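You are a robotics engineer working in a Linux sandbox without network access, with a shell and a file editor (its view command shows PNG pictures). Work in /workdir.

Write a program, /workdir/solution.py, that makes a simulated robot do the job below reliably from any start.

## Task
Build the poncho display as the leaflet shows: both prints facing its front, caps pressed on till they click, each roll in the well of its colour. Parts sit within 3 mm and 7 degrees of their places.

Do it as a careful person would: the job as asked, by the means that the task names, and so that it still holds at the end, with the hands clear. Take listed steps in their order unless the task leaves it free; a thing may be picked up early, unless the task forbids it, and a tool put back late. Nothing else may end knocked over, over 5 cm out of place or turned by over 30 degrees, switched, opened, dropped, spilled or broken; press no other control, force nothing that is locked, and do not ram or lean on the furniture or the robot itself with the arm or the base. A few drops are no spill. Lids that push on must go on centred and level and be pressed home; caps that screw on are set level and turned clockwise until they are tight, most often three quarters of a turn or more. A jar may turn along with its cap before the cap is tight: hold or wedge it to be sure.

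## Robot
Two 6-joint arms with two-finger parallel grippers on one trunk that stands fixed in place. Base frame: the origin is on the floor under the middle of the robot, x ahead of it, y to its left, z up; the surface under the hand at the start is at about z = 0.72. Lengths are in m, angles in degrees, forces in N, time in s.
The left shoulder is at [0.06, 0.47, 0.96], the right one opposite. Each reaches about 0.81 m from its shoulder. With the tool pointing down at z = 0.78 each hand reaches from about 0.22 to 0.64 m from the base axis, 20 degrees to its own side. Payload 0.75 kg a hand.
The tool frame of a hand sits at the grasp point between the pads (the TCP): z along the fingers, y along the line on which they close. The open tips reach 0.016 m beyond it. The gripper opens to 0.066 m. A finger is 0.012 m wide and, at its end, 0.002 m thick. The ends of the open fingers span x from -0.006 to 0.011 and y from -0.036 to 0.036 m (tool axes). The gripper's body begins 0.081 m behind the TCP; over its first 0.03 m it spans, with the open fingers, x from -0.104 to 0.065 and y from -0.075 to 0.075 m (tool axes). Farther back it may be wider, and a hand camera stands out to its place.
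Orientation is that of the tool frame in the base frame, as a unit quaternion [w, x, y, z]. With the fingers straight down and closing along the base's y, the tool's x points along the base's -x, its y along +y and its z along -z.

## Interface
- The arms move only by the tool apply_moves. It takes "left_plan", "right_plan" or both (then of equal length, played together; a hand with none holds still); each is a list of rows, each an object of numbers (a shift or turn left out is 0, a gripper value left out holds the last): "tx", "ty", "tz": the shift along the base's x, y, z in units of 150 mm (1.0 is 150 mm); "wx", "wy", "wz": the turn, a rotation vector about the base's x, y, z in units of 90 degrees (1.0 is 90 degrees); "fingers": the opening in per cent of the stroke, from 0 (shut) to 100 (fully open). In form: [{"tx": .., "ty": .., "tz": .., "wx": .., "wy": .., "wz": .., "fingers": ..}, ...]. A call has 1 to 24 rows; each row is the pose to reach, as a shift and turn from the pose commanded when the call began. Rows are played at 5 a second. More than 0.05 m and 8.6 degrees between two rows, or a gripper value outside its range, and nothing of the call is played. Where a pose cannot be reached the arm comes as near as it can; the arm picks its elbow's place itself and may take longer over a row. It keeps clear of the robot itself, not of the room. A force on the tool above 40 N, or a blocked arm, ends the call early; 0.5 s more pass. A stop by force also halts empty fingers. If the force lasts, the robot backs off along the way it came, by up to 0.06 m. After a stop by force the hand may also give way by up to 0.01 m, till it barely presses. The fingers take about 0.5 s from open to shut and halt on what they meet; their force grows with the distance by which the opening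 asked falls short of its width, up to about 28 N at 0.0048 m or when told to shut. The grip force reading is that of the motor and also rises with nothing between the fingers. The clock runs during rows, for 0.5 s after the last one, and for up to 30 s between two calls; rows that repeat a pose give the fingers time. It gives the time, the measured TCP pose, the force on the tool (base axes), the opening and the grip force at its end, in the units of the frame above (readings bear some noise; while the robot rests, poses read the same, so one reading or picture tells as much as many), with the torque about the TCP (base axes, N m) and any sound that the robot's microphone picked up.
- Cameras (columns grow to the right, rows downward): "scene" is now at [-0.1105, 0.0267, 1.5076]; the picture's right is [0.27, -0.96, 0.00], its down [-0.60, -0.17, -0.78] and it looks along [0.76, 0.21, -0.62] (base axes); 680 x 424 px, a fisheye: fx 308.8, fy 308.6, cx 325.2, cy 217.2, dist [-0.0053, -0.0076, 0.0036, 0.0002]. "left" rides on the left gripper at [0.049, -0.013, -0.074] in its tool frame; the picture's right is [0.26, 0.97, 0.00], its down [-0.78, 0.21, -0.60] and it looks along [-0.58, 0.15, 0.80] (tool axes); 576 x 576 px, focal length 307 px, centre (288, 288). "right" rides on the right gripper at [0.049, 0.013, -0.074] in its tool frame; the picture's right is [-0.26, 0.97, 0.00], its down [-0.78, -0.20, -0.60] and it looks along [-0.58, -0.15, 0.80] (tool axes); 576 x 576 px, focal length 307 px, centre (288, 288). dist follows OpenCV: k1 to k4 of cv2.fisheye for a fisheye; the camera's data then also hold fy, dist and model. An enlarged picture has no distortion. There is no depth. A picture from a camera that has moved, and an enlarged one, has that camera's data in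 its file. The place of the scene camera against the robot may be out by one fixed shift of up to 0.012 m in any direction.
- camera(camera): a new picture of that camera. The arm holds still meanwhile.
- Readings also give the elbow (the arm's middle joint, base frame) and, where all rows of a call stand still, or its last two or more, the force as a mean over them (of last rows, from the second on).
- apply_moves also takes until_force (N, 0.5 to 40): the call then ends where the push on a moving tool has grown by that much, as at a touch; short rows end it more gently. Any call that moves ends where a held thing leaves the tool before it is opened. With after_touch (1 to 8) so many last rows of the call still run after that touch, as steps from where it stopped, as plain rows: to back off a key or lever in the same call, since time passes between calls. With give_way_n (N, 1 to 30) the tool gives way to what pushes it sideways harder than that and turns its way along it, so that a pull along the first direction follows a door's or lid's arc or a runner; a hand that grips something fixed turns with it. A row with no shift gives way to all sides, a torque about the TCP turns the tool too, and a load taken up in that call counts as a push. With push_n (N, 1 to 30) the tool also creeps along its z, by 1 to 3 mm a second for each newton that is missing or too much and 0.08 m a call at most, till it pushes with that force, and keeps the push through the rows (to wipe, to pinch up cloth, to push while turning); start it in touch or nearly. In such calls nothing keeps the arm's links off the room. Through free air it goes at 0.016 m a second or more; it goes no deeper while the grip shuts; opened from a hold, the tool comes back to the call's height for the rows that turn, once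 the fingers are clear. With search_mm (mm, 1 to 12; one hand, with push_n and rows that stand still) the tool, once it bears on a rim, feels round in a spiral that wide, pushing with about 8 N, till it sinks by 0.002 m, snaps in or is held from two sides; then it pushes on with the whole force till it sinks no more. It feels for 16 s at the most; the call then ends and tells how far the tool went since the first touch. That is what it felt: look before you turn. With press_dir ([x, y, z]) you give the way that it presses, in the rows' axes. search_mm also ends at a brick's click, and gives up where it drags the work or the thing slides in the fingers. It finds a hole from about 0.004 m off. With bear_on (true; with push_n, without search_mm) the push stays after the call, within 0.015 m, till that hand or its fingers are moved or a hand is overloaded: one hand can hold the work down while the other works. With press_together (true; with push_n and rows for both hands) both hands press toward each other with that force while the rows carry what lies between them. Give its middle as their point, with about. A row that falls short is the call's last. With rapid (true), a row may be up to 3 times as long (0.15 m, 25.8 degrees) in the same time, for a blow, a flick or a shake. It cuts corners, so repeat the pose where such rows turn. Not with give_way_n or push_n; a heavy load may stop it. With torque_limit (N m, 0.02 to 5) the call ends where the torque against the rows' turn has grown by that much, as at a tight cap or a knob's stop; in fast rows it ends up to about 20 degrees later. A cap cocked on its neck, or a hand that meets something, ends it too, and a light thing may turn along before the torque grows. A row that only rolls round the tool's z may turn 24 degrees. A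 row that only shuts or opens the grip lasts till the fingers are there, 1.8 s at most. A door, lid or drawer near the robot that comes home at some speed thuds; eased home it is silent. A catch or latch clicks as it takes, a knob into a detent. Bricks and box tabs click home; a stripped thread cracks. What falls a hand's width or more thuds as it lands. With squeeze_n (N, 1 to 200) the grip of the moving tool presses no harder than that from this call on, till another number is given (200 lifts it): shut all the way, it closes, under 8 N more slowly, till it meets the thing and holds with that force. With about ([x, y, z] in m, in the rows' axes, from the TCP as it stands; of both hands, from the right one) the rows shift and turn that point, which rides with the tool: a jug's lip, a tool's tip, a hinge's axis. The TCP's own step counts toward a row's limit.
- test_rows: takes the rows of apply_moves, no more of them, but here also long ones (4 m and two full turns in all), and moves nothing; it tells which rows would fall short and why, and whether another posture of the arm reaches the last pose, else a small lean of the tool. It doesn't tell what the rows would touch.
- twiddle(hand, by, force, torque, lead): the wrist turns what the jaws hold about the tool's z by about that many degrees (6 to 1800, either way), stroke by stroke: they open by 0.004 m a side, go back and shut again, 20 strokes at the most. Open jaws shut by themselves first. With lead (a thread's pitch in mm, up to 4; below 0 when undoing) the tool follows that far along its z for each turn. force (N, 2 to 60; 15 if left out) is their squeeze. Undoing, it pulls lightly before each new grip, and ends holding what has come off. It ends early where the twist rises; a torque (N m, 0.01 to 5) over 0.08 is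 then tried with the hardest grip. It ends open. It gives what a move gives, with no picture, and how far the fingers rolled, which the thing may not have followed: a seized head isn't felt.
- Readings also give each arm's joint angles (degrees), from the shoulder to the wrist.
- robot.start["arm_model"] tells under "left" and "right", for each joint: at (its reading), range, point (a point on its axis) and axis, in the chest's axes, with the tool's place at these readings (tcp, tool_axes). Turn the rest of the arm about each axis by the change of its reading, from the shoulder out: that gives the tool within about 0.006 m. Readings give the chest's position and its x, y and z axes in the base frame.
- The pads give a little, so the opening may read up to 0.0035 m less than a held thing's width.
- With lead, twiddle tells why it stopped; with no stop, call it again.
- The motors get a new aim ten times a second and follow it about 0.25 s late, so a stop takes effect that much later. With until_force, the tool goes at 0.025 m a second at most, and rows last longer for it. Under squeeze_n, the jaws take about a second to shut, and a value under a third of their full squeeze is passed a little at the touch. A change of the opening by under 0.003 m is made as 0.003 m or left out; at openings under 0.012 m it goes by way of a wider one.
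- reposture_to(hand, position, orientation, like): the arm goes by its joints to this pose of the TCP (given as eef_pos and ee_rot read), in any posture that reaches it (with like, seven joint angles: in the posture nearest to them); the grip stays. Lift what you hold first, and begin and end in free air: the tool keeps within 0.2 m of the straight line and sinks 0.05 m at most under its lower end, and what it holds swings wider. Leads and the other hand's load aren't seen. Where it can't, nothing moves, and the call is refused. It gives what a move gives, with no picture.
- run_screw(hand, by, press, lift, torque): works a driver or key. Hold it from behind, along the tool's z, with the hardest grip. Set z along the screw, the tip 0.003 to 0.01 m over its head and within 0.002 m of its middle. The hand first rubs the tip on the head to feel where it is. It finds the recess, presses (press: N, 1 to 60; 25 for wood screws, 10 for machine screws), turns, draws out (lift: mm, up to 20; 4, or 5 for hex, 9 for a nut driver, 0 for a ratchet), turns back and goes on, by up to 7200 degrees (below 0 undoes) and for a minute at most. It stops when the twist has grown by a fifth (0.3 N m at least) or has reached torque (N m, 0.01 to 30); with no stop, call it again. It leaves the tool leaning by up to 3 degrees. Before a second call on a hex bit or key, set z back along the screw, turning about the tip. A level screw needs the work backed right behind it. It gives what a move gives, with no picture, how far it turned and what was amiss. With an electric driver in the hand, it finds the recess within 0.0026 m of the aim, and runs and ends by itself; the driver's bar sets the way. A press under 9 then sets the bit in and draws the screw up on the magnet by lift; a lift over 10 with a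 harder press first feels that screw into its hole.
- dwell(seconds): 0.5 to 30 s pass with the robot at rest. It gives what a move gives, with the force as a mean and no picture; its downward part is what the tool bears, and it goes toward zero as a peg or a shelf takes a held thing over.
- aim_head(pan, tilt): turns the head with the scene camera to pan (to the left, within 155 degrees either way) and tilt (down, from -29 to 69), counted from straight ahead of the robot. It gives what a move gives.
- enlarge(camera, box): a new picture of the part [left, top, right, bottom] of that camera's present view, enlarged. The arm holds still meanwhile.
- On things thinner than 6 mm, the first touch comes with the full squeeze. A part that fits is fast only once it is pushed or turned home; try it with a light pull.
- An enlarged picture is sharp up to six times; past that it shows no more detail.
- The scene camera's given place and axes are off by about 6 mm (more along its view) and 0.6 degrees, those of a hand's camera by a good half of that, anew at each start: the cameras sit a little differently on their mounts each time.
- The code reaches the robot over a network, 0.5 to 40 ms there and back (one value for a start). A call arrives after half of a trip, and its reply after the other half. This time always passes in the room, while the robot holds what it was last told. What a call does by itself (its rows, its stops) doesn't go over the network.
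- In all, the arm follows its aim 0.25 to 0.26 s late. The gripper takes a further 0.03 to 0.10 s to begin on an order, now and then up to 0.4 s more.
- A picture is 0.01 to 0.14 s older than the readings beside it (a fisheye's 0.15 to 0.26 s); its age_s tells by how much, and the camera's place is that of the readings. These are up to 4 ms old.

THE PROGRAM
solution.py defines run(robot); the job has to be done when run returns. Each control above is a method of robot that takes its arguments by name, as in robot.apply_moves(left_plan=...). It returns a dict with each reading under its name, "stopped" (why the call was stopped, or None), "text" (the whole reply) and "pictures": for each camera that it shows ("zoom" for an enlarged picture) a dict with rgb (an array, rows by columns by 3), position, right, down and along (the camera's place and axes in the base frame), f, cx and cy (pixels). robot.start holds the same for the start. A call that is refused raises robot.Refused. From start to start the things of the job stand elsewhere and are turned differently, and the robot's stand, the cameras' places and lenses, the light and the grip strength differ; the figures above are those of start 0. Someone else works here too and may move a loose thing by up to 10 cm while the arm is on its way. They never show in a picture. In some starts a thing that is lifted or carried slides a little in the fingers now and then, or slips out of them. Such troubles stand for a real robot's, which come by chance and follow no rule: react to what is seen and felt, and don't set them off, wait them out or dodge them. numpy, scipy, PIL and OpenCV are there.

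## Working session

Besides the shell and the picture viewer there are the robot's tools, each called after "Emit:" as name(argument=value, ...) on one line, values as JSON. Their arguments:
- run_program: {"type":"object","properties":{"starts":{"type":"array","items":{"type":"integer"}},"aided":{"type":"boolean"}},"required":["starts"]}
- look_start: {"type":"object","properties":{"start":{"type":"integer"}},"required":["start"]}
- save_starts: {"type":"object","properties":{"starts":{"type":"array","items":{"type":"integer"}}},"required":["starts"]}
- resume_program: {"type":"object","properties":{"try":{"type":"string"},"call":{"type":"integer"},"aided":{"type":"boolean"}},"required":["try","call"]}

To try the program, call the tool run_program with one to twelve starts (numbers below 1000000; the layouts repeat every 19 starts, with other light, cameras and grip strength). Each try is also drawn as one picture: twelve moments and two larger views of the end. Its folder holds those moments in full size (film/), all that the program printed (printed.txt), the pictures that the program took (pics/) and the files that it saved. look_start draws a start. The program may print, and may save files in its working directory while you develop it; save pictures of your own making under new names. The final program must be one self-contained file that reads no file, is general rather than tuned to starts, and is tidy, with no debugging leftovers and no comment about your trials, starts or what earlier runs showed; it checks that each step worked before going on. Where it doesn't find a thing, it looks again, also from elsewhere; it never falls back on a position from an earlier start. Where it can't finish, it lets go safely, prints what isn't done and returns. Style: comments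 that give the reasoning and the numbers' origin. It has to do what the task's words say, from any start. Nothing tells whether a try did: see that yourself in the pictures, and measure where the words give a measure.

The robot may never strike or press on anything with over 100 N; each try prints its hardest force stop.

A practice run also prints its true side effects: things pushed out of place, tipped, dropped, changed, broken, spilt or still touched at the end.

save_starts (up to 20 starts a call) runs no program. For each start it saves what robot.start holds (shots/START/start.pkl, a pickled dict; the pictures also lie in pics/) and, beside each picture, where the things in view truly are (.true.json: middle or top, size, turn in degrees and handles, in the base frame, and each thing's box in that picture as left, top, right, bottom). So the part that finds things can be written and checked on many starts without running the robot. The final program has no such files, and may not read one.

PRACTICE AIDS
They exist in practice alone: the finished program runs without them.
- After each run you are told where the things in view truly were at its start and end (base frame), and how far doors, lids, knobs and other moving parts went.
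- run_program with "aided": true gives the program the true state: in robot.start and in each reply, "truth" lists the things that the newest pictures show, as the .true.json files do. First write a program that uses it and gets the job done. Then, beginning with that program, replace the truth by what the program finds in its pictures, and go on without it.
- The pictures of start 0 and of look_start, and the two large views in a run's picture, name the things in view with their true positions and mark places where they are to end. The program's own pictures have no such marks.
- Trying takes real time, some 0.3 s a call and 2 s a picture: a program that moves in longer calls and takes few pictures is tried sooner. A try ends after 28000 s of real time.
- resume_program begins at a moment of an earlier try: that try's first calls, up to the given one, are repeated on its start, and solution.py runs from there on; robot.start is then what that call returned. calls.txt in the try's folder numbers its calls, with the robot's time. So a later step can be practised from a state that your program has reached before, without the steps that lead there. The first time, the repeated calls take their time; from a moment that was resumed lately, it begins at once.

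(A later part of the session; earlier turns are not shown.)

```bash
cd /workdir; cat src/c_vision.py src/d_belief.py
```

```text
# ------------------------------------------------------------------------------- pictures

class View:
    """A pinhole picture from one camera, which stood at a frame of the filter."""

    def __init__(self, picture, eye):
        self.eye, self.rgb, self.focal = eye, picture['rgb'], picture['f']
        self.centre = np.array([picture['cx'], picture['cy']]) - 0.5
        self.size = np.array(self.rgb.shape[1::-1])
        self.smooth = cv2.GaussianBlur(self.rgb.astype(np.float32), (0, 0), 0.8)
        self.grey = None
        self._grain = {}

    def pixels(self, points):
        return points[..., :2] / np.maximum(points[..., 2:], 0.005) * self.focal + self.centre

    def shows(self, points):
        pixels = self.pixels(points)
        return (points[..., 2] > 0.02) & (pixels > 3).all(-1) & (pixels < self.size - 4).all(-1)

    def read(self, image, pixels):
        """The values of an image of this size at some pixels; 0 outside it."""
        inside = ((pixels >= 0) & (pixels < self.size - 1)).all(-1)
        x, y = np.moveaxis(np.where(inside[..., None], pixels + 0.5, 0).astype(int), -1, 0)
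        return image[y, x] * inside.reshape(inside.shape + (1,) * (image.ndim - 2))

    def trace(self, relative, edges):
        """Edge samples as pixels, their normals there, and the pixels' rate with the part's twist."""
        rotation, points = relative[:3, :3], carry(relative, edges[:, :3])
        lens = np.zeros((len(edges), 2, 3))
        lens[:, 0, 0] = lens[:, 1, 1] = 1
        lens[:, :, 2] = -points[:, :2] / points[:, 2:]
        lens = lens * (self.focal / points[:, 2, None, None]) @ rotation
        along = unit((lens @ edges[:, 3:, None])[..., 0])
        rates = np.concatenate([lens, np.cross(edges[:, None, :3], lens)], -1)
        return self.pixels(points), np.c_[along[:, 1], -along[:, 0]], rates

    def grain(self, blur):
        """The direction of edges at each pixel, as a doubled angle, with a length up to 1."""
        if blur not in self._grain:
            dx, dy = (cv2.Sobel(self.smooth, -1, *order) / 8 for order in ((1, 0), (0, 1)))
            field_ = np.dstack([(dx * dx - dy * dy).sum(2), 2 * (dx * dy).sum(2)])
            # Faint edges count as much as strong ones once they stand out of the noise.
            length = np.linalg.norm(field_, axis=2, keepdims=True)
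            self._grain[blur] = cv2.GaussianBlur(field_ / (length + 4 + 6 * np.median(length)), (0, 0), blur)
        return self._grain[blur]

    def balance(self, pixels):
        """Takes the board's grey from the dull ones among pixels that should show the board."""
        values = self.read(self.smooth, pixels)
        values = values[values.max(1) > 15]
        dull = values[values.min(1) > 0.62 * values.max(1)]
        self.grey = np.median(dull, 0) if len(dull) > 20 else np.full(3, np.median(self.smooth))

    def tones(self):
        """Hue, saturation and brightness with the board's grey as white."""
        return cv2.cvtColor((self.smooth / self.grey).astype(np.float32), cv2.COLOR_RGB2HSV)

    def likeness(self, colour):
        """From 0 to 1 at each pixel: how well it has that colour."""
        hue, tolerance, saturations, brightnesses = COLOURS[colour]
        h, s, v = np.moveaxis(self.tones(), -1, 0)
        margins = [(tolerance - np.abs(wrapped(h - hue))) / (0.5 * tolerance),
                   (s - saturations[0]) / 0.08, (saturations[1] - s) / 0.08,
                   (v - brightnesses[0]) / 0.15, (brightnesses[1] - v) / 0.15]
        return np.clip(0.5 + np.min(margins, 0), 0, 1)

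    def edge_near(self, pixels, normals, reach):
        """For each sample, how far along its normal the picture has an edge, and whether it has."""
        steps = np.arange(-reach - 2, reach + 2.01, 0.5)
        along = np.c_[-normals[:, 1], normals[:, 0]]
        lanes = []
        for side in (-2.0, 0.0, 2.0):
            at = (pixels + side * along)[:, None] + steps[:, None] * normals[:, None]
            lanes.append(cv2.remap(self.smooth, at.astype(np.float32), None, cv2.INTER_LINEAR,
                                   borderMode=cv2.BORDER_REPLICATE))
        profile = np.mean(lanes, 0)
        across = np.linalg.norm(profile[:, 4:] - profile[:, :-4], axis=2)
        aslant = np.linalg.norm(lanes[2] - lanes[0], axis=2)[:, 3:-3] / 2
        before, here, after, steps = across[:, :-2], across[:, 1:-1], across[:, 2:], steps[3:-3]
        # An edge is a step of 5 levels or more that runs within some 25 degrees of the model's.
        peak = (here >= before) & (here > after) & (here > 5) & (aslant < 0.45 * here)
        merit = peak * np.minimum(here, 25) * np.exp(-0.5 * (steps / (0.6 * reach)) ** 2)
        best = np.arange(len(pixels)), merit.argmax(1)
        bend = np.minimum(before[best] - 2 * here[best] + after[best], -1e-6)
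        return steps[best[1]] + np.clip(0.25 * (before[best] - after[best]) / bend, -1, 1), merit[best] > 0


def doubled(normals):
    return np.stack([normals[..., 0] ** 2 - normals[..., 1] ** 2, 2 * normals[..., 0] * normals[..., 1]], -1)


def visible_edges(view, shape, relative, covers=()):
    """The edge samples that are in the picture and not behind anything.

    relative is the part's pose in the camera's frame; covers are (solid, margin) in that frame."""
    eye = inverse(relative)[:3, 3]
    edges = shape.edges(eye)
    edges = edges[view.shows(carry(relative, edges[:, :3]))]
    for solid in shape.solids:
        edges = edges[~solid.hides(eye, edges[:, :3], -0.2 * MM)]
    for solid, margin in covers:
        edges = edges[~solid.hides(np.zeros(3), carry(relative, edges[:, :3]), margin)]
    return edges


@dataclass
class Match:
    """How a shape fits a picture."""
    relative: np.ndarray            # its pose in the camera's frame
    count: int                      # edge samples that should be seen
    share: float                    # of those, the share found
    information: np.ndarray = None  # what the edges tell about a twist from that pose
    pull: np.ndarray = None
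    merit: float = -np.inf


def first_guesses(view, edges, relative, doubt, count=4):
    """Twists within the doubt at which the edges fall on edges of the picture.

    Every shift in the picture is tried, for a few values of what else the doubt allows."""
    edges = edges[::len(edges) // 160 + 1]
    pixels, normals, rates = view.trace(relative, edges)
    mean = rates.mean(0)
    sway = mean @ doubt @ mean.T + np.eye(2)
    reach = int(min(3.2 * np.sqrt(np.linalg.eigvalsh(sway)[-1]), 130)) + 1
    gain = doubt @ mean.T @ np.linalg.inv(sway)
    sizes, axes = np.linalg.eigh(doubt - gain @ mean @ doubt)
    rest = axes * np.sqrt(np.maximum(sizes, 0))
    _, sizes, axes = np.linalg.svd((normals[:, None] @ rates)[:, 0] @ rest / np.sqrt(len(edges)), full_matrices=False)
    if reach <= 4 and sizes[0] < 1.3:
        return [np.zeros(6)]
    stride = 1 + reach // 50
    steps = [min(int(2.5 * size / (2 + stride) + 0.4), most) for size, most in zip(sizes, (4, 2, 1))]
    grain = np.pad(view.grain(0.6 + 0.7 * stride), ((reach, reach), (reach, reach), (0, 0)))
    offsets = np.arange(-reach, reach + 1, stride)
    moves = np.stack(np.meshgrid(offsets, offsets), -1)
    unlikely = (moves @ np.linalg.inv(sway) * moves).sum(-1)
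    peaks = []
    for values in itertools.product(*[np.arange(-n, n + 1) * 2.5 / (n + 0.5) for n in steps]):
        change = rest @ axes[:3].T @ values
        pixels, normals, _ = view.trace(relative @ twist(change), edges)
        total = np.zeros(moves.shape, np.float32)
        for (x, y), direction in zip(np.clip(pixels + 0.5, 0, view.size - 1).astype(int), doubled(normals)):
            total += grain[y:y + 2 * reach + 1:stride, x:x + 2 * reach + 1:stride] * direction.astype(np.float32)
        score = (total.sum(-1) / len(edges) - 0.006 * (unlikely + np.dot(values, values))).astype(np.float32)
        tops = np.argwhere(score == cv2.dilate(score, np.ones((5, 5))))
        peaks += [(score[y, x], change + gain @ moves[y, x])
                  for y, x in tops[np.argsort(-score[tuple(tops.T)])[:count]]]
    guesses = []
    for _, change in sorted(peaks, key=lambda peak: -peak[0]):
        if len(guesses) < count and all(np.abs(rates @ (change - other)).mean() > 2.5 for other in guesses):
            guesses.append(change)
    return guesses


def refine(view, shape, expected, doubt, change, covers):
    """Draws the shape's edges onto the picture's, from a first guess of its twist."""
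    relative, prior = expected @ twist(change), np.linalg.inv(doubt)
    for reach in (7, 5, 3, 2):
        if reach in (7, 3):
            edges = visible_edges(view, shape, relative, covers)
        if len(edges) < 12:
            return Match(expected, len(edges), 0.0)
        pixels, normals, rates = view.trace(relative, edges)
        miss, found = view.edge_near(pixels, normals, reach)
        rates = (normals[:, None] @ rates)[:, 0]
        # The shapes are true to about 0.15 mm. Neighbouring samples share that error, so a
        # whole part counts as no more than 24 independent ones.
        noise = np.hypot(0.3, 0.15 * MM * view.focal / carry(relative, edges[:, :3])[:, 2])
        weight = found / noise ** 2 / max(1, found.sum() / 24)
        offset, step = untwist(inverse(expected) @ relative), np.zeros(6)
        for _ in range(3):
            robust = weight / (1 + ((miss - rates @ step) / np.maximum(reach / 4, noise)) ** 2)
            information = rates.T @ (rates * robust[:, None])
            step = np.linalg.solve(information + prior, rates.T @ (robust * miss) - prior @ offset)
        relative, miss = relative @ twist(step), miss - rates @ step
    share = np.mean(found * np.exp(-0.5 * (miss / (0.6 + noise)) ** 2))
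    offset = untwist(inverse(expected) @ relative)
    return Match(relative, len(edges), share, information, rates.T @ (robust * miss),
                 share - 0.004 * offset @ prior @ offset)


def match(view, shape, expected, doubt, covers=()):
    """The best fit of a shape near its expected pose in the camera's frame."""
    edges = visible_edges(view, shape, expected, covers)
    if len(edges) < 12:
        return Match(expected, len(edges), 0.0)
    return max((refine(view, shape, expected, doubt, change, covers)
                for change in first_guesses(view, edges, expected, doubt)), key=lambda found: found.merit)


def candidates(view, shape, likeness, rests, count):
    """Searches the whole table for a shape, by its colour and edges, in each of the ways to rest.

    Gives the likeliest poses in the base frame, the best first."""
    camera = inverse(view.eye.world())
    size = np.ptp(shape.solids[0].corners, axis=0)
    step = float(np.clip(min(size[:2]) / 20, 0.003, 0.010))
    grain = view.grain(2.0 if step < 0.005 else 4.0)
    places = lattice(np.arange(0.2, 0.76, step), np.arange(-0.6, 0.6, step), [0])
    tiles = np.floor(places[:, :2] / 0.15) @ (100, 1)
    moves, found = places @ camera[:3, :3].T, []
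    for rest in rests:
        coloured = carry(camera @ rest, shape.coloured)
        probes = coloured[::len(coloured) // 5 + 1]
        hopeful = np.flatnonzero(view.read(likeness, view.pixels(moves[:, None] + probes)).mean(1) > 0.4)
        for tile in np.unique(tiles[hopeful]):
            chosen = hopeful[tiles[hopeful] == tile]
            middle = chosen[len(chosen) // 2]
            relative = camera @ shift(*places[middle]) @ rest
            edges = visible_edges(view, shape, relative)
            if len(edges) < 12:
                continue
            edges = edges[::len(edges) // 90 + 1]
            points = (moves[chosen] - moves[middle])[:, None] + carry(relative, edges[:, :3])
            score = ((view.read(grain, view.pixels(points)) * doubled(view.trace(relative, edges)[1])).sum(-1).mean(1)
                     + 0.4 * view.read(likeness, view.pixels(moves[chosen, None] + coloured)).mean(1))
            found += [(score[k], shift(*places[chosen[k]]) @ rest) for k in np.argsort(-score)[:30:3]]
    best, middle = [], shape.coloured.mean(0)[None]
    for _, frame in sorted(found, key=lambda entry: -entry[0])[:300]:
        if len(best) < count and all(np.linalg.norm(carry(frame, middle) - carry(other, middle)) > 0.015
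                                     for other in best):
            best.append(frame)
    return best


# ----------------------------------------------------------------------------- the filter

class Belief:
    """The joint covariance of all frames; each frame keeps its own best estimate."""

    def __init__(self):
        self.frames, self.covariance = [], np.zeros((0, 0))

    def join(self, frame, doubt):
        frame.slot = slice(6 * len(self.frames), 6 * len(self.frames) + 6)
        self.frames.append(frame)
        self.covariance = np.pad(self.covariance, (0, 6))
        self.loosen(frame, doubt)

    def loosen(self, frame, doubt, kept=1.0):
        """Adds doubt to a frame, of whose old error a share is kept."""
        self.covariance[frame.slot] *= kept
        self.covariance[:, frame.slot] *= kept
        self.covariance[frame.slot, frame.slot] += doubt

    def rates(self, frame, origin=None):
        """How a frame's pose against another changes with the state, as a twist in its own axes."""
        result = np.zeros((6, len(self.covariance)))
        for link, sign in ((frame, 1), (origin, -1)):
            while link is not None:
                result[:, link.slot] += sign * link.rates()
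                link = link.parent
        return adjoint(inverse(frame.world())) @ result

    def doubt(self, frame, origin=None):
        rates = self.rates(frame, origin)
        return rates @ self.covariance @ rates.T

    def fuse(self, frame, origin, found):
        """Takes in a match of a frame's shape in a picture from the camera at origin."""
        rates = self.rates(frame, origin)
        doubt = rates @ self.covariance @ rates.T + spread(0.05, 0.02)
        offset = untwist(inverse(frame.world()) @ origin.world() @ found.relative)
        after = np.linalg.inv(np.linalg.inv(doubt) + found.information)
        gain = self.covariance @ rates.T @ np.linalg.inv(doubt)
        change = gain @ after @ (found.pull + found.information @ offset)
        self.covariance -= gain @ (doubt - after) @ gain.T
        self.covariance = (self.covariance + self.covariance.T) / 2
        for each in self.frames:
            each.correct(change[each.slot], self)


class Frame:
    """An estimated pose against a parent frame, or against the base."""

    def __init__(self, belief, local, doubt, parent=None):
        self.local, self.parent = local, parent
        belief.join(self, doubt)

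    def world(self):
        return self.local if self.parent is None else self.parent.world() @ self.local

    def rates(self):
        return adjoint(self.world())

    def correct(self, change, belief):
        self.local = self.local @ twist(change)


class Joints:
    """An arm's readings and the constant offsets by which its joints truly differ from them."""
    parent = None

    def __init__(self, belief, hand):
        self.hand, self.reading, self.offset = hand, np.zeros(6), np.zeros(6)
        # The task says that a hand lies some millimetres and up to 6 degrees off: the degrees
        # have to be in the wrist, as the long links would make centimetres of them.
        belief.join(self, np.diag(np.radians([1.0, 1.0, 1.5, 3.5, 3.5, 3.5]) ** 2))

    def true(self):
        return self.reading + self.offset

    def world(self):
        return tool_at(self.hand, self.true())

    def rates(self):
        return jacobian(self.hand, self.true())

    def correct(self, change, belief):
        self.offset = self.offset + change
        # A linear step leaves an error of the order of its square.
        belief.loosen(self, np.eye(6) * (0.5 * change @ change) ** 2)


class Part(Frame):
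    """A thing of the job. Its parent is the tool that holds it, the plinth it sits in, or none."""

    def __init__(self, belief, name, shape, colour):
        super().__init__(belief, np.eye(4), spread(1, 1))
        self.name, self.shape, self.colour = name, shape, colour
        self.known = False

    def solids(self):
        frame = self.world()
        return [solid.at(frame) for solid in self.shape.solids]

    def corners(self):
        return np.vstack([solid.corners for solid in self.solids()])

    def put(self, belief, frame, doubt, parent=None):
        """Starts the estimate anew from a pose in the base frame."""
        self.parent, self.known = parent, True
        self.local = frame if parent is None else inverse(parent.world()) @ frame
        belief.loosen(self, doubt, kept=0.0)
```

```bash
cd /workdir; cat src/e_arm.py src/f_scene.py
```

```text
# ---------------------------------------------------------------------------- moving an arm

# What the joint offsets do not explain of a tool's pose; it changes with the posture.
WANDER = spread(0.5, 0.1)
# How far a command has to lead a joint that turns backward or forward, in degrees: its
# friction either way, and for shoulder and elbow the arm's weight. Each arm refines its own.
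LEADS = np.array([[-0.10, -1.70, -0.95, -0.18, -0.25, -0.12], [0.12, -0.35, -0.10, 0.15, 0.20, 0.20]])
PARKED = np.radians([15, -30, 112, 0, 90, 0])


def camera_pose(picture):
    u, _, v = np.linalg.svd(np.column_stack([picture['right'], picture['down'], picture['along']]))
    return pose(u @ v, picture['position'])


def duration(hand, path):
    """Rows that each leg of a joint path takes at full speed, well within a row's limits."""
    tools = tool_at(hand, path)
    distance, angle = apart(tools[:-1], tools[1:])
    return np.max([distance / 0.04, angle / (7 * DEG), np.abs(np.diff(path, axis=0)).max(1) / (9 * DEG)], 0)


def resampled(hand, path, steps):
    """A joint path cut up anew; steps(total) gives the cuts, counted in rows at full speed."""
    fine = np.vstack([np.linspace(a, b, 12, endpoint=False) for a, b in itertools.pairwise(path)] + [path[-1]])
    clock = np.r_[0, np.cumsum(duration(hand, fine) + 1e-9)]
    cuts = steps(clock[-1])
    return np.column_stack([np.interp(cuts, clock, joint) for joint in fine.T])


def eased(total, speed):
    """Cuts that start gently and end slowly, so that the joints stop where their leads say."""
    cuts, step = [0.0], 0.15
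    while cuts[-1] < total:
        step = min(speed, 2 * step, 0.45 * (total - cuts[-1]) + 0.02)
        cuts.append(min(total, cuts[-1] + step))
    return np.array(cuts[1:])


class Arm:
    def __init__(self, robot, belief, hand):
        self.robot, self.belief, self.hand = robot, belief, hand
        self.joints = Joints(belief, hand)
        self.tool = Frame(belief, np.eye(4), WANDER, self.joints)
        self.leads = np.radians(LEADS)
        self.command, self.width, self.heard = None, STROKE, ''
        self.note(robot.start)
        # The task puts a hand camera's error at a good half of 6 mm and 0.6 degrees.
        self.lens = robot.start['pictures'][hand]
        self.eye = Frame(belief, inverse(self.joints.world()) @ camera_pose(self.lens), spread(3, 0.35), self.tool)

    def note(self, reply):
        """Takes the readings; the tool's pose has finer digits than the joints and sharpens them."""
        joints = np.radians(np.delete(reply[self.hand + '_joint angles'], 2))
        w, x, y, z = reply[self.hand + '_ee_rot']
        read = pose(Rotation.from_quat([x, y, z, w]).as_matrix(), reply[self.hand + '_eef_pos'])
        tool = tool_at(self.hand, joints)
        scale = 1 / np.r_[[0.08 * MM] * 3, [0.04 * DEG] * 3]
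        rates = scale[:, None] * (adjoint(inverse(tool)) @ jacobian(self.hand, joints))
        joints += np.linalg.solve(rates.T @ rates + np.eye(6) / (0.03 * DEG) ** 2,
                                  rates.T @ (scale * untwist(inverse(tool) @ read)))
        kept = np.exp(-np.abs(joints - self.joints.reading).max() / (25 * DEG))
        self.tool.local = twist(kept * untwist(self.tool.local))
        self.belief.loosen(self.tool, (1 - kept ** 2) * WANDER, kept)
        self.joints.reading, self.width = joints, reply[self.hand + '_grip_width']
        self.heard += reply['text'].lower()

    def solids(self):
        frames = links(self.hand, self.joints.true())
        return ([solid.at(self.tool.world()) for solid in fingers(self.width) + HOUSING]
                + [UPPER_SOLID.at(frames[1]), FORE_SOLID.at(frames[3])])

    def joints_for(self, tools):
        return joints_for(self.hand, tools @ inverse(self.tool.local))[0]

    def reset(self, joints):
        """Goes to a posture by the robot's own means, which makes the commanded pose known."""
        self.command = tool_at(self.hand, joints)
        x, y, z, w = Rotation.from_matrix(self.command[:3, :3]).as_quat()
        self.note(self.robot.reposture_to(
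            hand=self.hand, position=self.command[:3, 3].tolist(), orientation=[w, x, y, z],
            like=np.insert(np.degrees(joints), 2, 0).tolist()))

    def play(self, commands, opening=None, **options):
        """Sends commanded tool poses as rows; gives the reason if the robot stopped short."""
        poses = [self.command]
        for command in commands:
            distance, angle = apart(poses[-1], command)
            count = int(max(distance / 0.049, angle / (8.4 * DEG))) + 1
            poses += list(between(poses[-1], command, np.arange(1, count + 1) / count))
        for chunk in np.array_split(np.array(poses[1:]), (len(poses) + 22) // 24):
            shifts = (chunk[:, :3, 3] - self.command[:3, 3]) / 0.15
            turns = untwist(chunk @ inverse(self.command))[:, 3:] / (90 * DEG)
            rows = [dict(zip(('tx', 'ty', 'tz', 'wx', 'wy', 'wz'), row)) for row in np.c_[shifts, turns].tolist()]
            if opening is not None:
                rows[0]['fingers'] = float(np.clip(100 * opening / STROKE, 0, 100))
            reply = self.robot.apply_moves(**{self.hand + '_plan': rows}, **options)
            self.note(reply)
            self.command = chunk[-1]
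            if reply['stopped']:
                self.command = tool_at(self.hand, self.joints.reading)
                return reply['stopped']
        return None

    def grip(self, opening, rows=3):
        self.play([self.command] * rows, opening)

    def follow(self, path, speed=1.0, opening=None, free=True, **options):
        """Runs through true joint positions, each command leading its joint as its friction asks."""
        start = self.joints.true()
        rows = resampled(self.hand, np.vstack([start, path]), lambda total: eased(total, speed))
        commands, sense, anchor = [], np.zeros(6), start
        for row in rows:
            moved = np.abs(row - anchor) > 0.04 * DEG
            sense, anchor = np.where(moved, np.sign(row - anchor), sense), np.where(moved, row, anchor)
            commands.append(row - self.joints.offset + self.leads.mean(0) + sense * np.diff(self.leads, axis=0)[0] / 2)
        stopped = self.play(tool_at(self.hand, np.array(commands + commands[-1:])), opening, **options)
        if free and not stopped:
            miss = np.clip(rows[-1] - self.joints.true(), -0.4 * DEG, 0.4 * DEG)
            steady = sense * (rows[-1] - rows[max(len(rows) - 7, 0)]) > 0.4 * DEG
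            self.leads += 0.5 * miss * steady * np.array([sense < 0, sense > 0])
        return stopped

    def glide(self, tools, speed=0.5, **options):
        """Moves the tool along straight lines through some poses."""
        poses = [self.tool.world()]
        for tool in tools:
            distance, angle = apart(poses[-1], tool)
            count = int(max(distance / 0.015, angle / (5 * DEG))) + 1
            poses += list(between(poses[-1], tool, np.arange(1, count + 1) / count))
        path = self.joints_for(np.array(poses))
        if (np.abs(np.diff(path, axis=0)) > 35 * DEG).any() or (path < LOWEST).any() or (path > HIGHEST).any():
            raise Trouble(f'the {self.hand} wrist cannot follow a straight move')
        return self.follow(path[1:], speed, **options)


# --------------------------------------------------------------------------------- looking

# A part that rests on the board: anywhere on it, but at its height and level.
RESTING = np.diag(np.r_[0.05, 0.05, 0.3 * MM, 0.3 * DEG, 0.3 * DEG, 20 * DEG] ** 2)
# How far from the truth the coarse search of the table leaves a part.
ROUGHLY = np.diag(np.r_[5 * MM, 5 * MM, 0.5 * MM, 0.5 * DEG, 0.5 * DEG, 4 * DEG] ** 2)
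SURE = 0.5      # share of a part's edges that a picture must show for the part to be there
TABLE = lattice((0.24, 0.70), both(0.52), (TABLE_TOP, 0.82))


def in_axes_of(frame, doubt):
    """A covariance given in the base's axes, in a frame's own."""
    turned = adjoint(pose(frame[:3, :3].T, np.zeros(3)))
    return turned @ doubt @ turned.T


class Scene:
    """The robot and the parts as far as they are known, and the ways to look at them."""

    def __init__(self, robot):
        self.robot, self.belief = robot, Belief()
        self.arms = [Arm(robot, self.belief, hand) for hand in SIDE]
        self.board, self.plinth, self.sign, self.strip = (Part(self.belief, *spec) for spec in (
            ('board', BOARD, 'grey'), ('plinth', PLINTH, 'teal'), ('sign', SIGN, 'cream'), ('strip', STRIP, 'ochre')))
        self.posts = [Part(self.belief, 'post', POST, 'wood') for _ in range(2)]
        self.caps = [Part(self.belief, 'cap', CAP, 'ochre') for _ in range(2)]
        self.rolls = [Part(self.belief, colour + ' roll', ROLL, colour) for colour in ROLL_COLOURS]
        self.parts = [self.plinth, self.sign, *self.rolls, self.strip, *self.posts, *self.caps]
        self.stands, self.lens, self.eye = [], None, None

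    def aim_head(self):
        """The head stays where this puts it, so that its camera's error is one fixed pose."""
        self.robot.aim_head(pan=0, tilt=50)
        self.lens = self.robot.camera(camera='scene')['pictures']['scene']
        # 6 mm and 0.6 degrees at each start, and a fixed shift of up to 12 mm.
        self.eye = Frame(self.belief, camera_pose(self.lens), spread(8, 0.6))

    def view(self, points, arm=None):
        """A picture from the head, or from a hand, enlarged to take in these points."""
        eye, lens = (arm.eye, arm.lens) if arm else (self.eye, self.lens)
        seen = carry(inverse(eye.world()), points)
        if arm:
            pixels = seen[:, :2] / np.maximum(seen[:, 2:], 0.005)
        else:
            radius = np.hypot(seen[:, 0], seen[:, 1])
            angle = np.arctan2(radius, seen[:, 2])
            pixels = seen[:, :2] * (angle * np.polyval(np.r_[lens['dist'][::-1], 1], angle ** 2) / radius)[:, None]
        size = np.array(lens['rgb'].shape[1::-1])
        pixels = np.clip(pixels * lens['f'] + (lens['cx'], lens['cy']), 0, size)
        # Enlarging shows more only up to six times.
        side = np.clip(np.ptp(pixels, axis=0).max() * 1.1 + 8, size[0] / (3.5 if arm else 6), size[1])
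        corner = np.clip((pixels.min(0) + pixels.max(0) - side) / 2, 0, size - side).astype(int)
        reply = self.robot.enlarge(camera=arm.hand if arm else 'scene',
                                   box=[*corner.tolist(), *(corner + int(side)).tolist()])
        return View(reply['pictures']['zoom'], eye)

    def fixtures(self):
        return [solid.at(self.board.world()) for solid in self.stands]

    def covers(self, view, part):
        """All that may hide a part in a view, in the camera's frame, each with a safe margin."""
        covers = [(solid, 0.5 * MM) for other in self.parts if other.known and other is not part
                  for solid in other.solids()]
        covers += [(solid, 1 * MM) for solid in self.fixtures()] + [(TRUNK[0], 5 * MM)]
        for arm in self.arms:
            covers += [(solid, 2.5 * MM) for solid in arm.solids()[:2 if view.eye is arm.eye else None]]
        camera = inverse(view.eye.world())
        return [(solid.at(camera), margin) for solid, margin in covers]

    def fit(self, view, part, doubt=None):
        if doubt is None:
            doubt = self.belief.doubt(part, view.eye) + spread(0.2, 0.1)
        return match(view, part.shape, inverse(view.eye.world()) @ part.world(), doubt, self.covers(view, part))

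    def observe(self, view, part, doubt=None):
        """Fits a part in a view and learns from it. None means that the view cannot tell."""
        found = self.fit(view, part, doubt)
        if found.count < 0.15 * len(part.shape.creases) + 12:
            return None
        if found.share >= SURE:
            self.belief.fuse(part, view.eye, found)
        return found.share >= SURE

    def balanced(self, view):
        """The view with its colours set against the board, or against where a board can be."""
        frame = self.board.world() if self.board.known else shift(0.44, 0, BOARD_TOP) @ turn_z(90)
        points = carry(frame, lattice(np.linspace(-0.38, 0.38, 77), np.linspace(-0.14, 0.14, 29), [0]))
        view.balance(view.pixels(carry(inverse(view.eye.world()), points)))
        return view

    def free_of_others(self, view, part):
        """The pixels that no other known part accounts for."""
        mask, camera = np.ones(view.rgb.shape[:2], np.uint8), inverse(view.eye.world())
        for other in self.parts:
            if other.known and other is not part and other is not self.plinth:
                points = carry(camera, other.corners())
                if (points[:, 2] > 0.02).all():
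                    cv2.fillConvexPoly(mask, cv2.convexHull(view.pixels(points).round().astype(np.int32)), 0)
        return mask

    def colour_share(self, view, part):
        points = carry(inverse(view.eye.world()) @ part.world(), part.shape.coloured)
        shown = view.shows(points)
        for solid, margin in self.covers(view, part):
            shown &= ~solid.hides(np.zeros(3), points, margin)
        return view.read(view.likeness(part.colour), view.pixels(points[shown])).mean() if shown.any() else 0.0

    def shows_print(self, view, part):
        """Whether the face of a plate that a view shows is printed; its back is plain."""
        long, high = np.ptp(part.shape.solids[0].corners, axis=0)[[0, 2]]
        relative = inverse(view.eye.world()) @ part.world()
        face = np.sign(inverse(relative)[1, 3])
        points = carry(relative, lattice(np.linspace(-0.42, 0.42, 80) * long, [0.0025 * face],
                                         np.linspace(0.48, 0.85, 16) * high))
        shown = view.shows(points)
        for solid, margin in self.covers(view, part):
            shown &= ~solid.hides(np.zeros(3), points, margin)
        values = view.read(view.smooth, view.pixels(points[shown]))
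        if len(values) < 200:
            return None, face
        # Letters are dark on a lighter ground; the strip's ground is ochre, its back pale.
        dark, light = np.percentile(values.sum(1), (5, 70))
        return dark < 0.7 * light or np.median((values / view.grey).min(1) / (values / view.grey).max(1)) < 0.5, face

    def find(self, part, wide, rests, arm=None):
        """Searches a wide view for a part, and checks each candidate in a close one."""
        likeness = wide.likeness(part.colour) * (1 if part is self.board else self.free_of_others(wide, part))
        for frame in candidates(wide, part.shape, likeness, rests, 3):
            part.put(self.belief, frame, in_axes_of(frame, RESTING))
            view = wide if part is self.board else self.view(carry(frame, 1.25 * part.shape.creases[:, :3]), arm)
            view.grey, tried = wide.grey, []
            # The coarse search cannot tell which way the groove or the slot faces.
            for angle in {POST: (0, 90, 180, 270), PLINTH: (0, 180)}.get(part.shape, (0,)):
                part.local = frame @ turn_z(angle)
                tried.append((self.fit(view, part, in_axes_of(part.local, ROUGHLY)), part.local))
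            found, part.local = max(tried, key=lambda entry: entry[0].share * np.sqrt(entry[0].count))
            if found.share >= SURE:
                part.local = view.eye.world() @ found.relative
                if self.colour_share(view, part) > 0.4:
                    self.belief.fuse(part, view.eye, found)
                    if part.shape in (SIGN, STRIP):
                        printed, face = self.shows_print(view, part)
                        if printed == (face > 0):
                            part.put(self.belief, part.world() @ turn_z(180), RESTING)
                            self.observe(view, part, spread(0.5, 0.3))
                    return True
        part.known = False
        return False


def ways_to_stand(shape):
    """The poses over the base's origin in which a shape stands upright, finely enough to find it."""
    angles = {BOARD: np.arange(70, 111, 2), PLINTH: np.arange(0, 180, 5), SIGN: np.arange(0, 180, 3),
              STRIP: np.arange(0, 180, 4), POST: np.arange(0, 360, 30)}.get(shape, np.zeros(1))
    return shift(z=BOARD_TOP + PLINTH_HIGH * (shape is PLINTH)) @ turn_z(angles)
```

```bash
cd /workdir; cat src/g_plan.py src/h_handling.py
```

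```text
# -------------------------------------------------------------------------------- planning

BACK = 0.05     # from this far back along the fingers a part is looked at and approached
FAR = 0.03      # gaps beyond this do not matter
FINGER_SKIN = FINGER.skin(0.012)
HOUSING_SKIN = np.vstack([solid.skin(step) for solid, step in zip(HOUSING, (0.016, 0.016, 0.018, 0.035))])
FOREARM_AXIS = lattice([0], [0], np.linspace(0.05, 0.3, 7))


def gaps(frames, points, obstacles):
    """The least gap between points that ride on each of some frames and (solid, bonus) obstacles."""
    result = np.full(len(frames), FAR)
    hull = lattice(*np.c_[points.min(0), points.max(0)])
    boxes = carry(frames, hull)
    low, high = boxes.min(1) - FAR, boxes.max(1) + FAR
    points = np.c_[points, np.ones(len(points))].T.astype(np.float32)
    for solid, bonus in obstacles:
        near = np.flatnonzero((result > -0.004) & (low < solid.corners.max(0)).all(1)
                              & (high > solid.corners.min(0)).all(1))
        for some in np.array_split(near, len(near) // 300 + 1):
            planes = np.swapaxes(solid.planes @ frames[some], 0, 1).astype(np.float32)
            gap = (planes.reshape(-1, 4) @ points).reshape(len(planes), len(some), points.shape[1]).max(0).min(1)
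            result[some] = np.minimum(result[some], gap + bonus)
    return result


def hand_gaps(tools, opening, obstacles):
    finger = FINGER_SKIN + (0, opening / 2, 0)
    return np.minimum(gaps(tools, np.vstack([finger, finger * (1, -1, 1)]), obstacles),
                      gaps(tools, HOUSING_SKIN, obstacles))


def arm_gaps(hand, joints, opening, obstacles, load=None):
    frames = links(hand, joints)
    forearm = gaps(frames[3], FOREARM_AXIS, [(solid, bonus - 0.04) for solid, bonus in obstacles])
    result = np.minimum(hand_gaps(frames[5], opening, obstacles), forearm)
    return result if load is None else np.minimum(result, gaps(frames[5], load, obstacles))


def beyond(value, limit, scale):
    return np.maximum((value - limit) / scale, 0) ** 2


def strain(joints, span):
    """How ill a posture serves: stretched, near a joint's stop, or with a straight wrist."""
    slack = np.minimum(joints - LOWEST, HIGHEST - joints)
    bend, slack = joints[..., 4], np.minimum(np.delete(slack, 4, -1).min(-1), HIGHEST[4] - joints[..., 4])
    cost = beyond(span, 0.54, 0.03) + beyond(-bend, -35 * DEG, 12 * DEG) + beyond(-slack, -22 * DEG, 12 * DEG)
    return np.where((span < 0.594) & (bend > 14 * DEG) & (slack > 6 * DEG), cost, np.inf)


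def tightness(gap):
    return np.where(gap > 0.003, beyond(-gap, -0.014, 0.005), np.inf)


def post_grips():
    # Low grips give the foot less lever against the fingers.
    return [(shift(z=height) @ attitude(heading, lean, rolled), 8 * (height - 0.05) + 0.2 * rolled)
            for height in (0.05, 0.07, 0.09, 0.11, 0.13, 0.145) for heading in (0, 90, 180, 270)
            for lean in (25, 37, 49, 60, 72) for rolled in (False, True)]


def roll_grips():
    return [(shift(z=height) @ attitude(0, lean, rolled), 10 * (height - 0.06) + 0.2 * rolled)
            for height in (0.062, 0.075, 0.087) for lean in (0, 15, 28, 40, 52, 64, 76) for rolled in (False, True)]


def cap_grips():
    # The last 16 mm of the pads lie on the cap's short wall, the fingertips 2.5 mm over its foot.
    return [(shift(z=0.0025 + 0.008 * np.cos(lean * DEG) + 0.0085 * np.sin(lean * DEG))
             @ attitude(0, lean, rolled) @ shift(-0.0025, 0, 0.008 - TIP), (lean / 25) ** 2 + 0.2 * rolled)
            for lean in (0, 10, 20, 30, 40, 50) for rolled in (False, True)]


def plate_grips(height, places):
    # Off its middle a plate's weight twists it in the fingers.
    return [(shift(x, 0, height) @ attitude(heading, lean), (x / 0.06) ** 2 + (lean / 70) ** 2)
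            for x in places for heading in (0, 180) for lean in np.arange(-66, 67, 11)]


def usable(shape, grips):
    """The grips (tool poses in the part's frame) that keep the gripper's body off the part."""
    tools, costs = (np.array(column) for column in zip(*grips))
    clear = gaps(tools, HOUSING_SKIN, [(solid, 0) for solid in shape.solids]) > 0.008
    return tools[clear], costs[clear]


GRIPS = {shape: usable(shape, grips) for shape, grips in (
    (POST, post_grips()), (ROLL, roll_grips()), (CAP, cap_grips()),
    (SIGN, plate_grips(0.120, np.linspace(-0.09, 0.09, 9))), (STRIP, plate_grips(0.033, np.linspace(-0.08, 0.08, 7))))}
SKINS = {shape: np.vstack([solid.skin(0.012) for solid in shape.solids]) for shape in GRIPS}
ALL_ROUND = turn_z(np.arange(0, 360, 15))


@dataclass
class Berth:
    """Where a part is taken from or left: poses of which any will do, each with a cost."""
    seats: np.ndarray
    clear: float                    # the height of the part's origin at which it is free
    costs: np.ndarray = 0.0
    kind: str = 'home'              # or 'rest', to let go of it, or 'shift', to slide the grip

    def __post_init__(self):
        self.costs = self.costs + np.zeros(len(self.seats))

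    def lifted(self):
        return shift(z=np.maximum(self.clear - self.seats[:, 2, 3], 0)) @ self.seats


@dataclass
class Leg:
    """One carry: which arm takes a part by which grip, and where to."""
    cost: float
    arm: Arm = None
    grip: np.ndarray = None
    berth: Berth = None
    next_grip: np.ndarray = None


class Planner:
    def __init__(self, scene):
        self.scene = scene

    def obstacles(self, arm=None, but=None):
        """(solid, bonus) pairs; heights are known so well that level tops may be passed closely."""
        scene, board = self.scene, self.scene.board.world()
        middle = shift(*board[:3, 3]) @ turn_z(wrapped(yaw_of(board) - 90, 180))
        # The leaflet leans backward on the table behind the board.
        leaflet = Solid.around([(x, y, z) for x, z in ((0.215, 0), (0.26, 0.27), (0.5, 0.27), (0.5, 0))
                                for y in both(0.3)]).at(middle)
        fixed = TRUNK + scene.fixtures() + [leaflet]
        for other in scene.arms:
            fixed += other.solids() if arm and other is not arm else []
        result = [(block(both(1), both(1), (0.5, TABLE_TOP)), 0.007), (scene.board.solids()[0], 0.009)]
        return result + [(solid, 0.003 * (part is scene.plinth)) for part in scene.parts
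                         if part.known and part is not but for solid in part.solids()] + [(s, 0) for s in fixed]

    def costs(self, arm, part, berth, grips):
        """For each seat and grip, the cost of standing there, backing off and lifting the part."""
        seated = berth.seats[:, None] @ grips
        stages = np.stack([seated, seated @ shift(z=-BACK), berth.lifted()[:, None] @ grips])
        joints, span = joints_for(arm.hand, stages)
        cost = strain(joints, span).max(0)
        cost[(np.abs(joints[1:] - joints[0]) > 50 * DEG).any((0, -1))] = np.inf
        obstacles, gap = self.obstacles(but=part), np.full(cost.shape, FAR)
        for stage in joints:
            open_ = np.isfinite(cost) & (gap > 0.003)
            if open_.any():
                gap[open_] = np.minimum(gap[open_], arm_gaps(arm.hand, stage[open_], part.shape.opening, obstacles))
        return cost + tightness(gap) + berth.costs[:, None]

    def spots(self, part, turns, count):
        """Free places on the board for a part, the handiest for both arms first."""
        board = self.scene.board.world()
        places = carry(board, lattice(np.arange(-0.39, 0.391, 0.015), np.arange(-0.15, 0.151, 0.015), [0]))
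        places = places[np.argsort(np.hypot(places[:, 0] - 0.06, np.abs(places[:, 1]) + 0.47))]
        obstacles, found = self.obstacles(but=part)[2:], []
        free = gaps(shift(*places.T), SKINS[part.shape], obstacles) > 0.018
        for place in places[free]:
            if len(found) < count and all(np.linalg.norm(place - b.seats[0, :3, 3]) > 0.05 for b in found):
                found.append(Berth(shift(*place) @ turns, BOARD_TOP + 0.025, kind='rest'))
        return found

    def rests(self, part):
        """Where a part can wait for another grip. A well keeps a post from falling over."""
        scene = self.scene
        if part.shape is not POST:
            return self.spots(part, ALL_ROUND, 5)
        top = scene.plinth.world()
        wells = [Berth(top @ shift(*well) @ ALL_ROUND, top[2, 3] + 0.015, kind='rest') for well in WELLS]
        return wells[1:5]

    def shifts(self, part):
        """Where a plate can stand on its edge, loose between the jaws, while the hand moves along it."""
        board = self.scene.board.world()
        places = shift(*carry(board, lattice(np.arange(-0.36, 0.361, 0.06), np.arange(-0.15, 0.151, 0.05), [0])).T)
        seats = (places[:, None] @ turn_z(np.arange(0, 360, 30))).reshape(-1, 4, 4)
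        feet = carry(inverse(board) @ seats, part.shape.solids[0].corners)
        seats = seats[(np.abs(feet[..., :2]) < (0.41, 0.16)).all((1, 2))]
        seats = seats[gaps(seats, SKINS[part.shape], self.obstacles(but=part)[2:]) > 0.015]
        return Berth(seats[::len(seats) // 60 + 1], BOARD_TOP + 0.03, kind='shift')

    def origin(self, part):
        """The berth that a part lies in now."""
        frame = part.world()
        # 35 mm clear any stand, and a well.
        return Berth(frame @ (ALL_ROUND if part.shape.outline else np.eye(4)[None]), frame[2, 3] + 0.035)

    def leg(self, part, goal, holder=None):
        """The first carry of the best way to bring a part to its goal."""
        scene, (grips, liking) = self.scene, GRIPS[part.shape]
        origin, takes, leaves, best = self.origin(part), [], [], Leg(np.inf)
        for arm in scene.arms:
            if holder is None:
                table = self.costs(arm, part, origin, grips) + liking
                takes.append((arm, grips, table.min(0), inverse(part.world()) @ origin.seats[table.argmin(0)] @ grips))
            elif holder is arm:
                takes.append((arm, inverse(part.local)[None], np.zeros(1), inverse(part.local)[None]))
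            cost = self.costs(arm, part, goal, grips).min(0) + liking
            leaves.append((arm, grips[np.isfinite(cost)], cost[np.isfinite(cost)]))
        takes = [(arm, *[column[np.isfinite(columns[1])] for column in columns])
                 for arm, *columns in takes if np.isfinite(columns[1]).any()]
        for arm, firsts, cost, actual in takes:
            cost = cost + self.costs(arm, part, goal, firsts).min(0)
            if cost.min() < best.cost:
                best = Leg(cost.min(), arm, actual[cost.argmin()], goal)
        # A second grip takes time and is a risk of its own: it has to save this much strain.
        extra = 4.0
        if best.cost < extra + min(cost.min(initial=np.inf) for _, _, cost in leaves):
            return best
        for berth in [self.shifts(part)] if part.shape in (SIGN, STRIP) else self.rests(part):
            onward = [(other, seconds, self.costs(other, part, berth, seconds) + cost)
                      for other, seconds, cost in leaves if len(seconds) and len(berth.seats)]
            for arm, firsts, cost, actual in takes if onward else []:
                there = self.costs(arm, part, berth, firsts) + cost
                for other, seconds, table in onward:
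                    if berth.kind == 'shift':
                        total = there[:, :, None] + table[:, None] + self.slide_costs(arm, other, berth, firsts, seconds)
                        seat, first, second = np.unravel_index(total.argmin(), total.shape)
                        total = total[seat, first, second]
                    else:
                        total = there.min(1) + (table.min() if part.shape.outline else table.min(1))
                        seat = total.argmin()
                        total, first, second = total[seat], there[seat].argmin(), table[seat].argmin()
                    if total + extra < best.cost:
                        seats = berth.seats if part.shape.outline else berth.seats[[seat]]
                        best = Leg(total + extra, arm, actual[first], Berth(seats, berth.clear, kind=berth.kind),
                                   seconds[second])
        return best

    @staticmethod
    def slide_costs(arm, other, berth, firsts, seconds):
        """A grip slides along a plate only if it stays the same hand's and the wrist need not flip."""
        before, after = (joints_for(arm.hand, berth.seats[:, None] @ grips)[0] for grips in (firsts, seconds))
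        same_side = (arm is other) & (firsts[:, None, 1, 1] * seconds[:, 1, 1] > 0)
        travel = np.abs(before[:, :, None] - after[:, None]).max(-1)
        return np.where(same_side & (travel < 120 * DEG), travel, np.inf)

    def route(self, arm, goal, opening, part=None):
        """A joint path to a goal, by way of raised and drawn-in poses where things are in the way."""
        hand, ends = arm.hand, np.array([arm.joints.true(), goal])
        load = None if part is None else carry(part.local, SKINS[part.shape])
        obstacles, nodes = self.obstacles(arm, part), [*ends, PARKED]
        for tool in tool_at(hand, ends):
            inward = unit((shoulder(hand) - tool[:3, 3]) * (1, 1, 0))
            moves = [rise * np.array([0, 0, 1]) + pull * inward for rise in (0.04, 0.1, 0.17, 0.25) for pull in (0, 0.07, 0.16)]
            joints, span = joints_for(hand, shift(*np.transpose(moves)) @ tool)
            nodes += list(joints[np.isfinite(strain(joints, span))])
        for end in ends:
            nodes += [np.r_[end[0], np.radians([lift, 105]), wrist]
                      for lift in (-30, -10) for wrist in (end[3:], ends.mean(0)[3:], (0, 95 * DEG, end[5]))]
        nodes = np.array(nodes)
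        room = arm_gaps(hand, nodes, opening, obstacles, load)
        # The arm strays up to a centimetre from its path; its ends may lie closer than that.
        for margin in (0.022, 0.014, 0.008):
            keep = (room >= margin) | (np.arange(len(nodes)) < 2)
            points, checked = nodes[keep], set()
            lengths = np.abs((points[:, None] - points) * (2, 2, 1.5, 1, 1, 0.8)).max(-1) + 0.15
            while True:
                distances, previous = dijkstra(lengths, indices=1, return_predecessors=True)
                if np.isinf(distances[0]):
                    break
                chain = [0]
                while chain[-1] != 1:
                    chain.append(previous[chain[-1]])
                unchecked = [pair for pair in itertools.pairwise(chain) if pair not in checked]
                if not unchecked:
                    return points[chain[1:]]
                a, b = unchecked[0]
                samples = resampled(hand, points[[a, b]], lambda total: np.linspace(0, total, int(3 * total) + 3))
                tools = tool_at(hand, samples)[:, :3, 3]
                need = np.min([np.full(len(samples), margin)] + [
                    gap - 0.002 + 0.15 * np.linalg.norm(tools - tool[:3, 3], axis=1)
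                    for gap, tool in zip(room[:2], tool_at(hand, ends))], 0)
                if (arm_gaps(hand, samples, opening, obstacles, load) >= need).all():
                    checked.add((a, b))
                else:
                    lengths[a, b] = lengths[b, a] = 0
        raise Trouble(f'the {hand} arm has no free way')


# -------------------------------------------------------------------------------- handling

# In the tool's frame: the jaws centre and align a part, but not along their pads.
GRIPPED = spread((2.5, 0.8, 2.5), (1.2, 3, 1.2))
NEARBY = lattice(both(0.035), both(0.035), both(0.02))


class Missing(Trouble):
    """A part is not where it was believed to be."""


class Handler:
    """Finds the parts, learns the arms' errors, and takes, carries and leaves parts."""

    def __init__(self, robot):
        self.scene = Scene(robot)
        self.belief, self.planner = self.scene.belief, Planner(self.scene)

    def held_by(self, arm):
        return next((part for part in self.scene.parts if part.parent is arm.tool), None)

    def travel(self, arm, joints, opening=None):
        """Takes an arm through free air, the other one being out of the way."""
        for other in self.scene.arms:
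            if other is not arm and joints is not PARKED:
                self.park(other)
        part = self.held_by(arm)
        path = self.planner.route(arm, joints, max(arm.width, opening or 0), part)
        stopped = arm.follow(path, opening=opening)
        if stopped:
            raise Trouble(f'on the way: {stopped}')

    def park(self, arm):
        if np.abs(arm.joints.true() - PARKED).max() > 5 * DEG:
            self.travel(arm, PARKED)

    def survey(self):
        scene = self.scene
        for arm in scene.arms:
            arm.reset(PARKED)
        scene.aim_head()
        wide = scene.balanced(scene.view(TABLE))
        for part in [scene.board] + scene.parts:
            if not scene.find(part, scene.balanced(wide), ways_to_stand(part.shape)):
                print('not found', part.name)
        self.note_stands()

    def note_stands(self):
        board = inverse(self.scene.board.world())
        self.scene.stands = [solid.at(board @ part.world()) for part in self.scene.parts if part.known
                             for solid in part.shape.stand]

    def calibrate(self, arm, looks=5):
        """Learns an arm's joint offsets from views of the plinth, each where it knows least."""
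        scene, plinth = self.scene, self.scene.plinth
        aim = plinth.world()[:3, 3] + (0, 0.05 * SIDE[arm.hand], 0)
        turns = np.array([attitude(-SIDE[arm.hand] * heading, lean, rolled) for heading in range(-40, 141, 20)
                          for lean in (-15, 5, 25, 45, 65) for rolled in (False, True)])
        eyes = turns @ arm.eye.local
        # The aim lies a little above the picture's middle, where the fingers don't hide it.
        sights = unit(eyes[:, :3, 2] - 0.25 * eyes[:, :3, 1])
        tools = np.vstack([shift(*(aim - away * sights - eyes[:, :3, 3]).T) @ turns for away in (0.24, 0.31)])
        joints, span = joints_for(arm.hand, tools)
        # Until then the tool may be 3 cm from where it is believed to be.
        obstacles = [(solid, bonus - 0.02) for solid, bonus in self.planner.obstacles()]
        usable_ = (strain(joints, span) < 1.5) & (np.tile(sights[:, 2], 2) < -0.55) & (tools[:, 2, 3] > 0.9)
        joints = joints[usable_][arm_gaps(arm.hand, joints[usable_], STROKE, obstacles) > 0.009]
        seen = []
        for _ in range(looks + 3):
            if len(seen) == looks or not len(joints):
                break
            novelty = np.min([np.linalg.norm(np.minimum(np.abs(joints - other), 1.0), axis=1) for other in seen]
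                             or [np.zeros(len(joints))], 0)
            best = np.argmax(novelty - 0.25 * np.abs(joints - arm.joints.true()).max(1))
            self.travel(arm, joints[best])
            if scene.observe(scene.view(plinth.corners(), arm), plinth):
                seen.append(joints[best])
            joints = np.delete(joints, best, 0)
        if len(seen) < 3:
            raise Trouble(f'the {arm.hand} camera does not find the plinth')

    def look(self, arm, places, parts):
        """Looks at some places from the hand and from the head; tells which parts were confirmed."""
        points = (np.atleast_2d(places)[:, None] + NEARBY).reshape(-1, 3)
        views = [self.scene.view(points, arm), self.scene.view(points)]
        verdicts = {part: [] for part in parts}
        for part in parts:
            verdicts[part] = [self.scene.observe(view, part) for view in views]
        return verdicts

    def take(self, arm, part, grip):
        """Looks at a part from close by, grips it and lifts it clear."""
        shape = part.shape
        self.travel(arm, arm.joints_for(part.world() @ grip @ shift(z=-BACK)), shape.opening)
        self.belief.loosen(part, in_axes_of(part.world(), spread((2, 2, 0), (0.5, 0.5, 1.5))))
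        if not any(self.look(arm, part.corners(), [part])[part]):
            raise Missing(f'the {part.name} is no longer there')
        target, resting = part.world() @ grip, part.world()
        arm.glide([target @ shift(z=-0.6 * BACK), target], free=True)
        arm.grip(0)
        if not -0.0045 < arm.width - shape.width < 0.003:
            arm.grip(shape.opening)
            arm.glide([target @ shift(z=-BACK)])
            raise Missing(f'the jaws shut to {arm.width / MM:.0f} mm on the {part.name}')
        self.hold(arm, part, resting)
        arm.glide([shift(z=0.035) @ arm.tool.world()], free=False)

    def hold(self, arm, part, frame):
        """Makes a part ride on the tool, centred between the jaws."""
        local = inverse(arm.tool.world()) @ frame
        grip = inverse(local)[:3, 3] * ((1, 0, 1) if part.shape in (SIGN, STRIP) else (0, 0, 1))
        local = shift(y=-carry(local, grip[None])[0, 1]) @ local
        into = adjoint(inverse(local))
        part.put(self.belief, arm.tool.world() @ local, into @ GRIPPED @ into.T, arm.tool)

    def move_part(self, arm, part, frames, speed=0.3, **options):
        return arm.glide([frame @ inverse(part.local) for frame in frames], speed, **options)
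```

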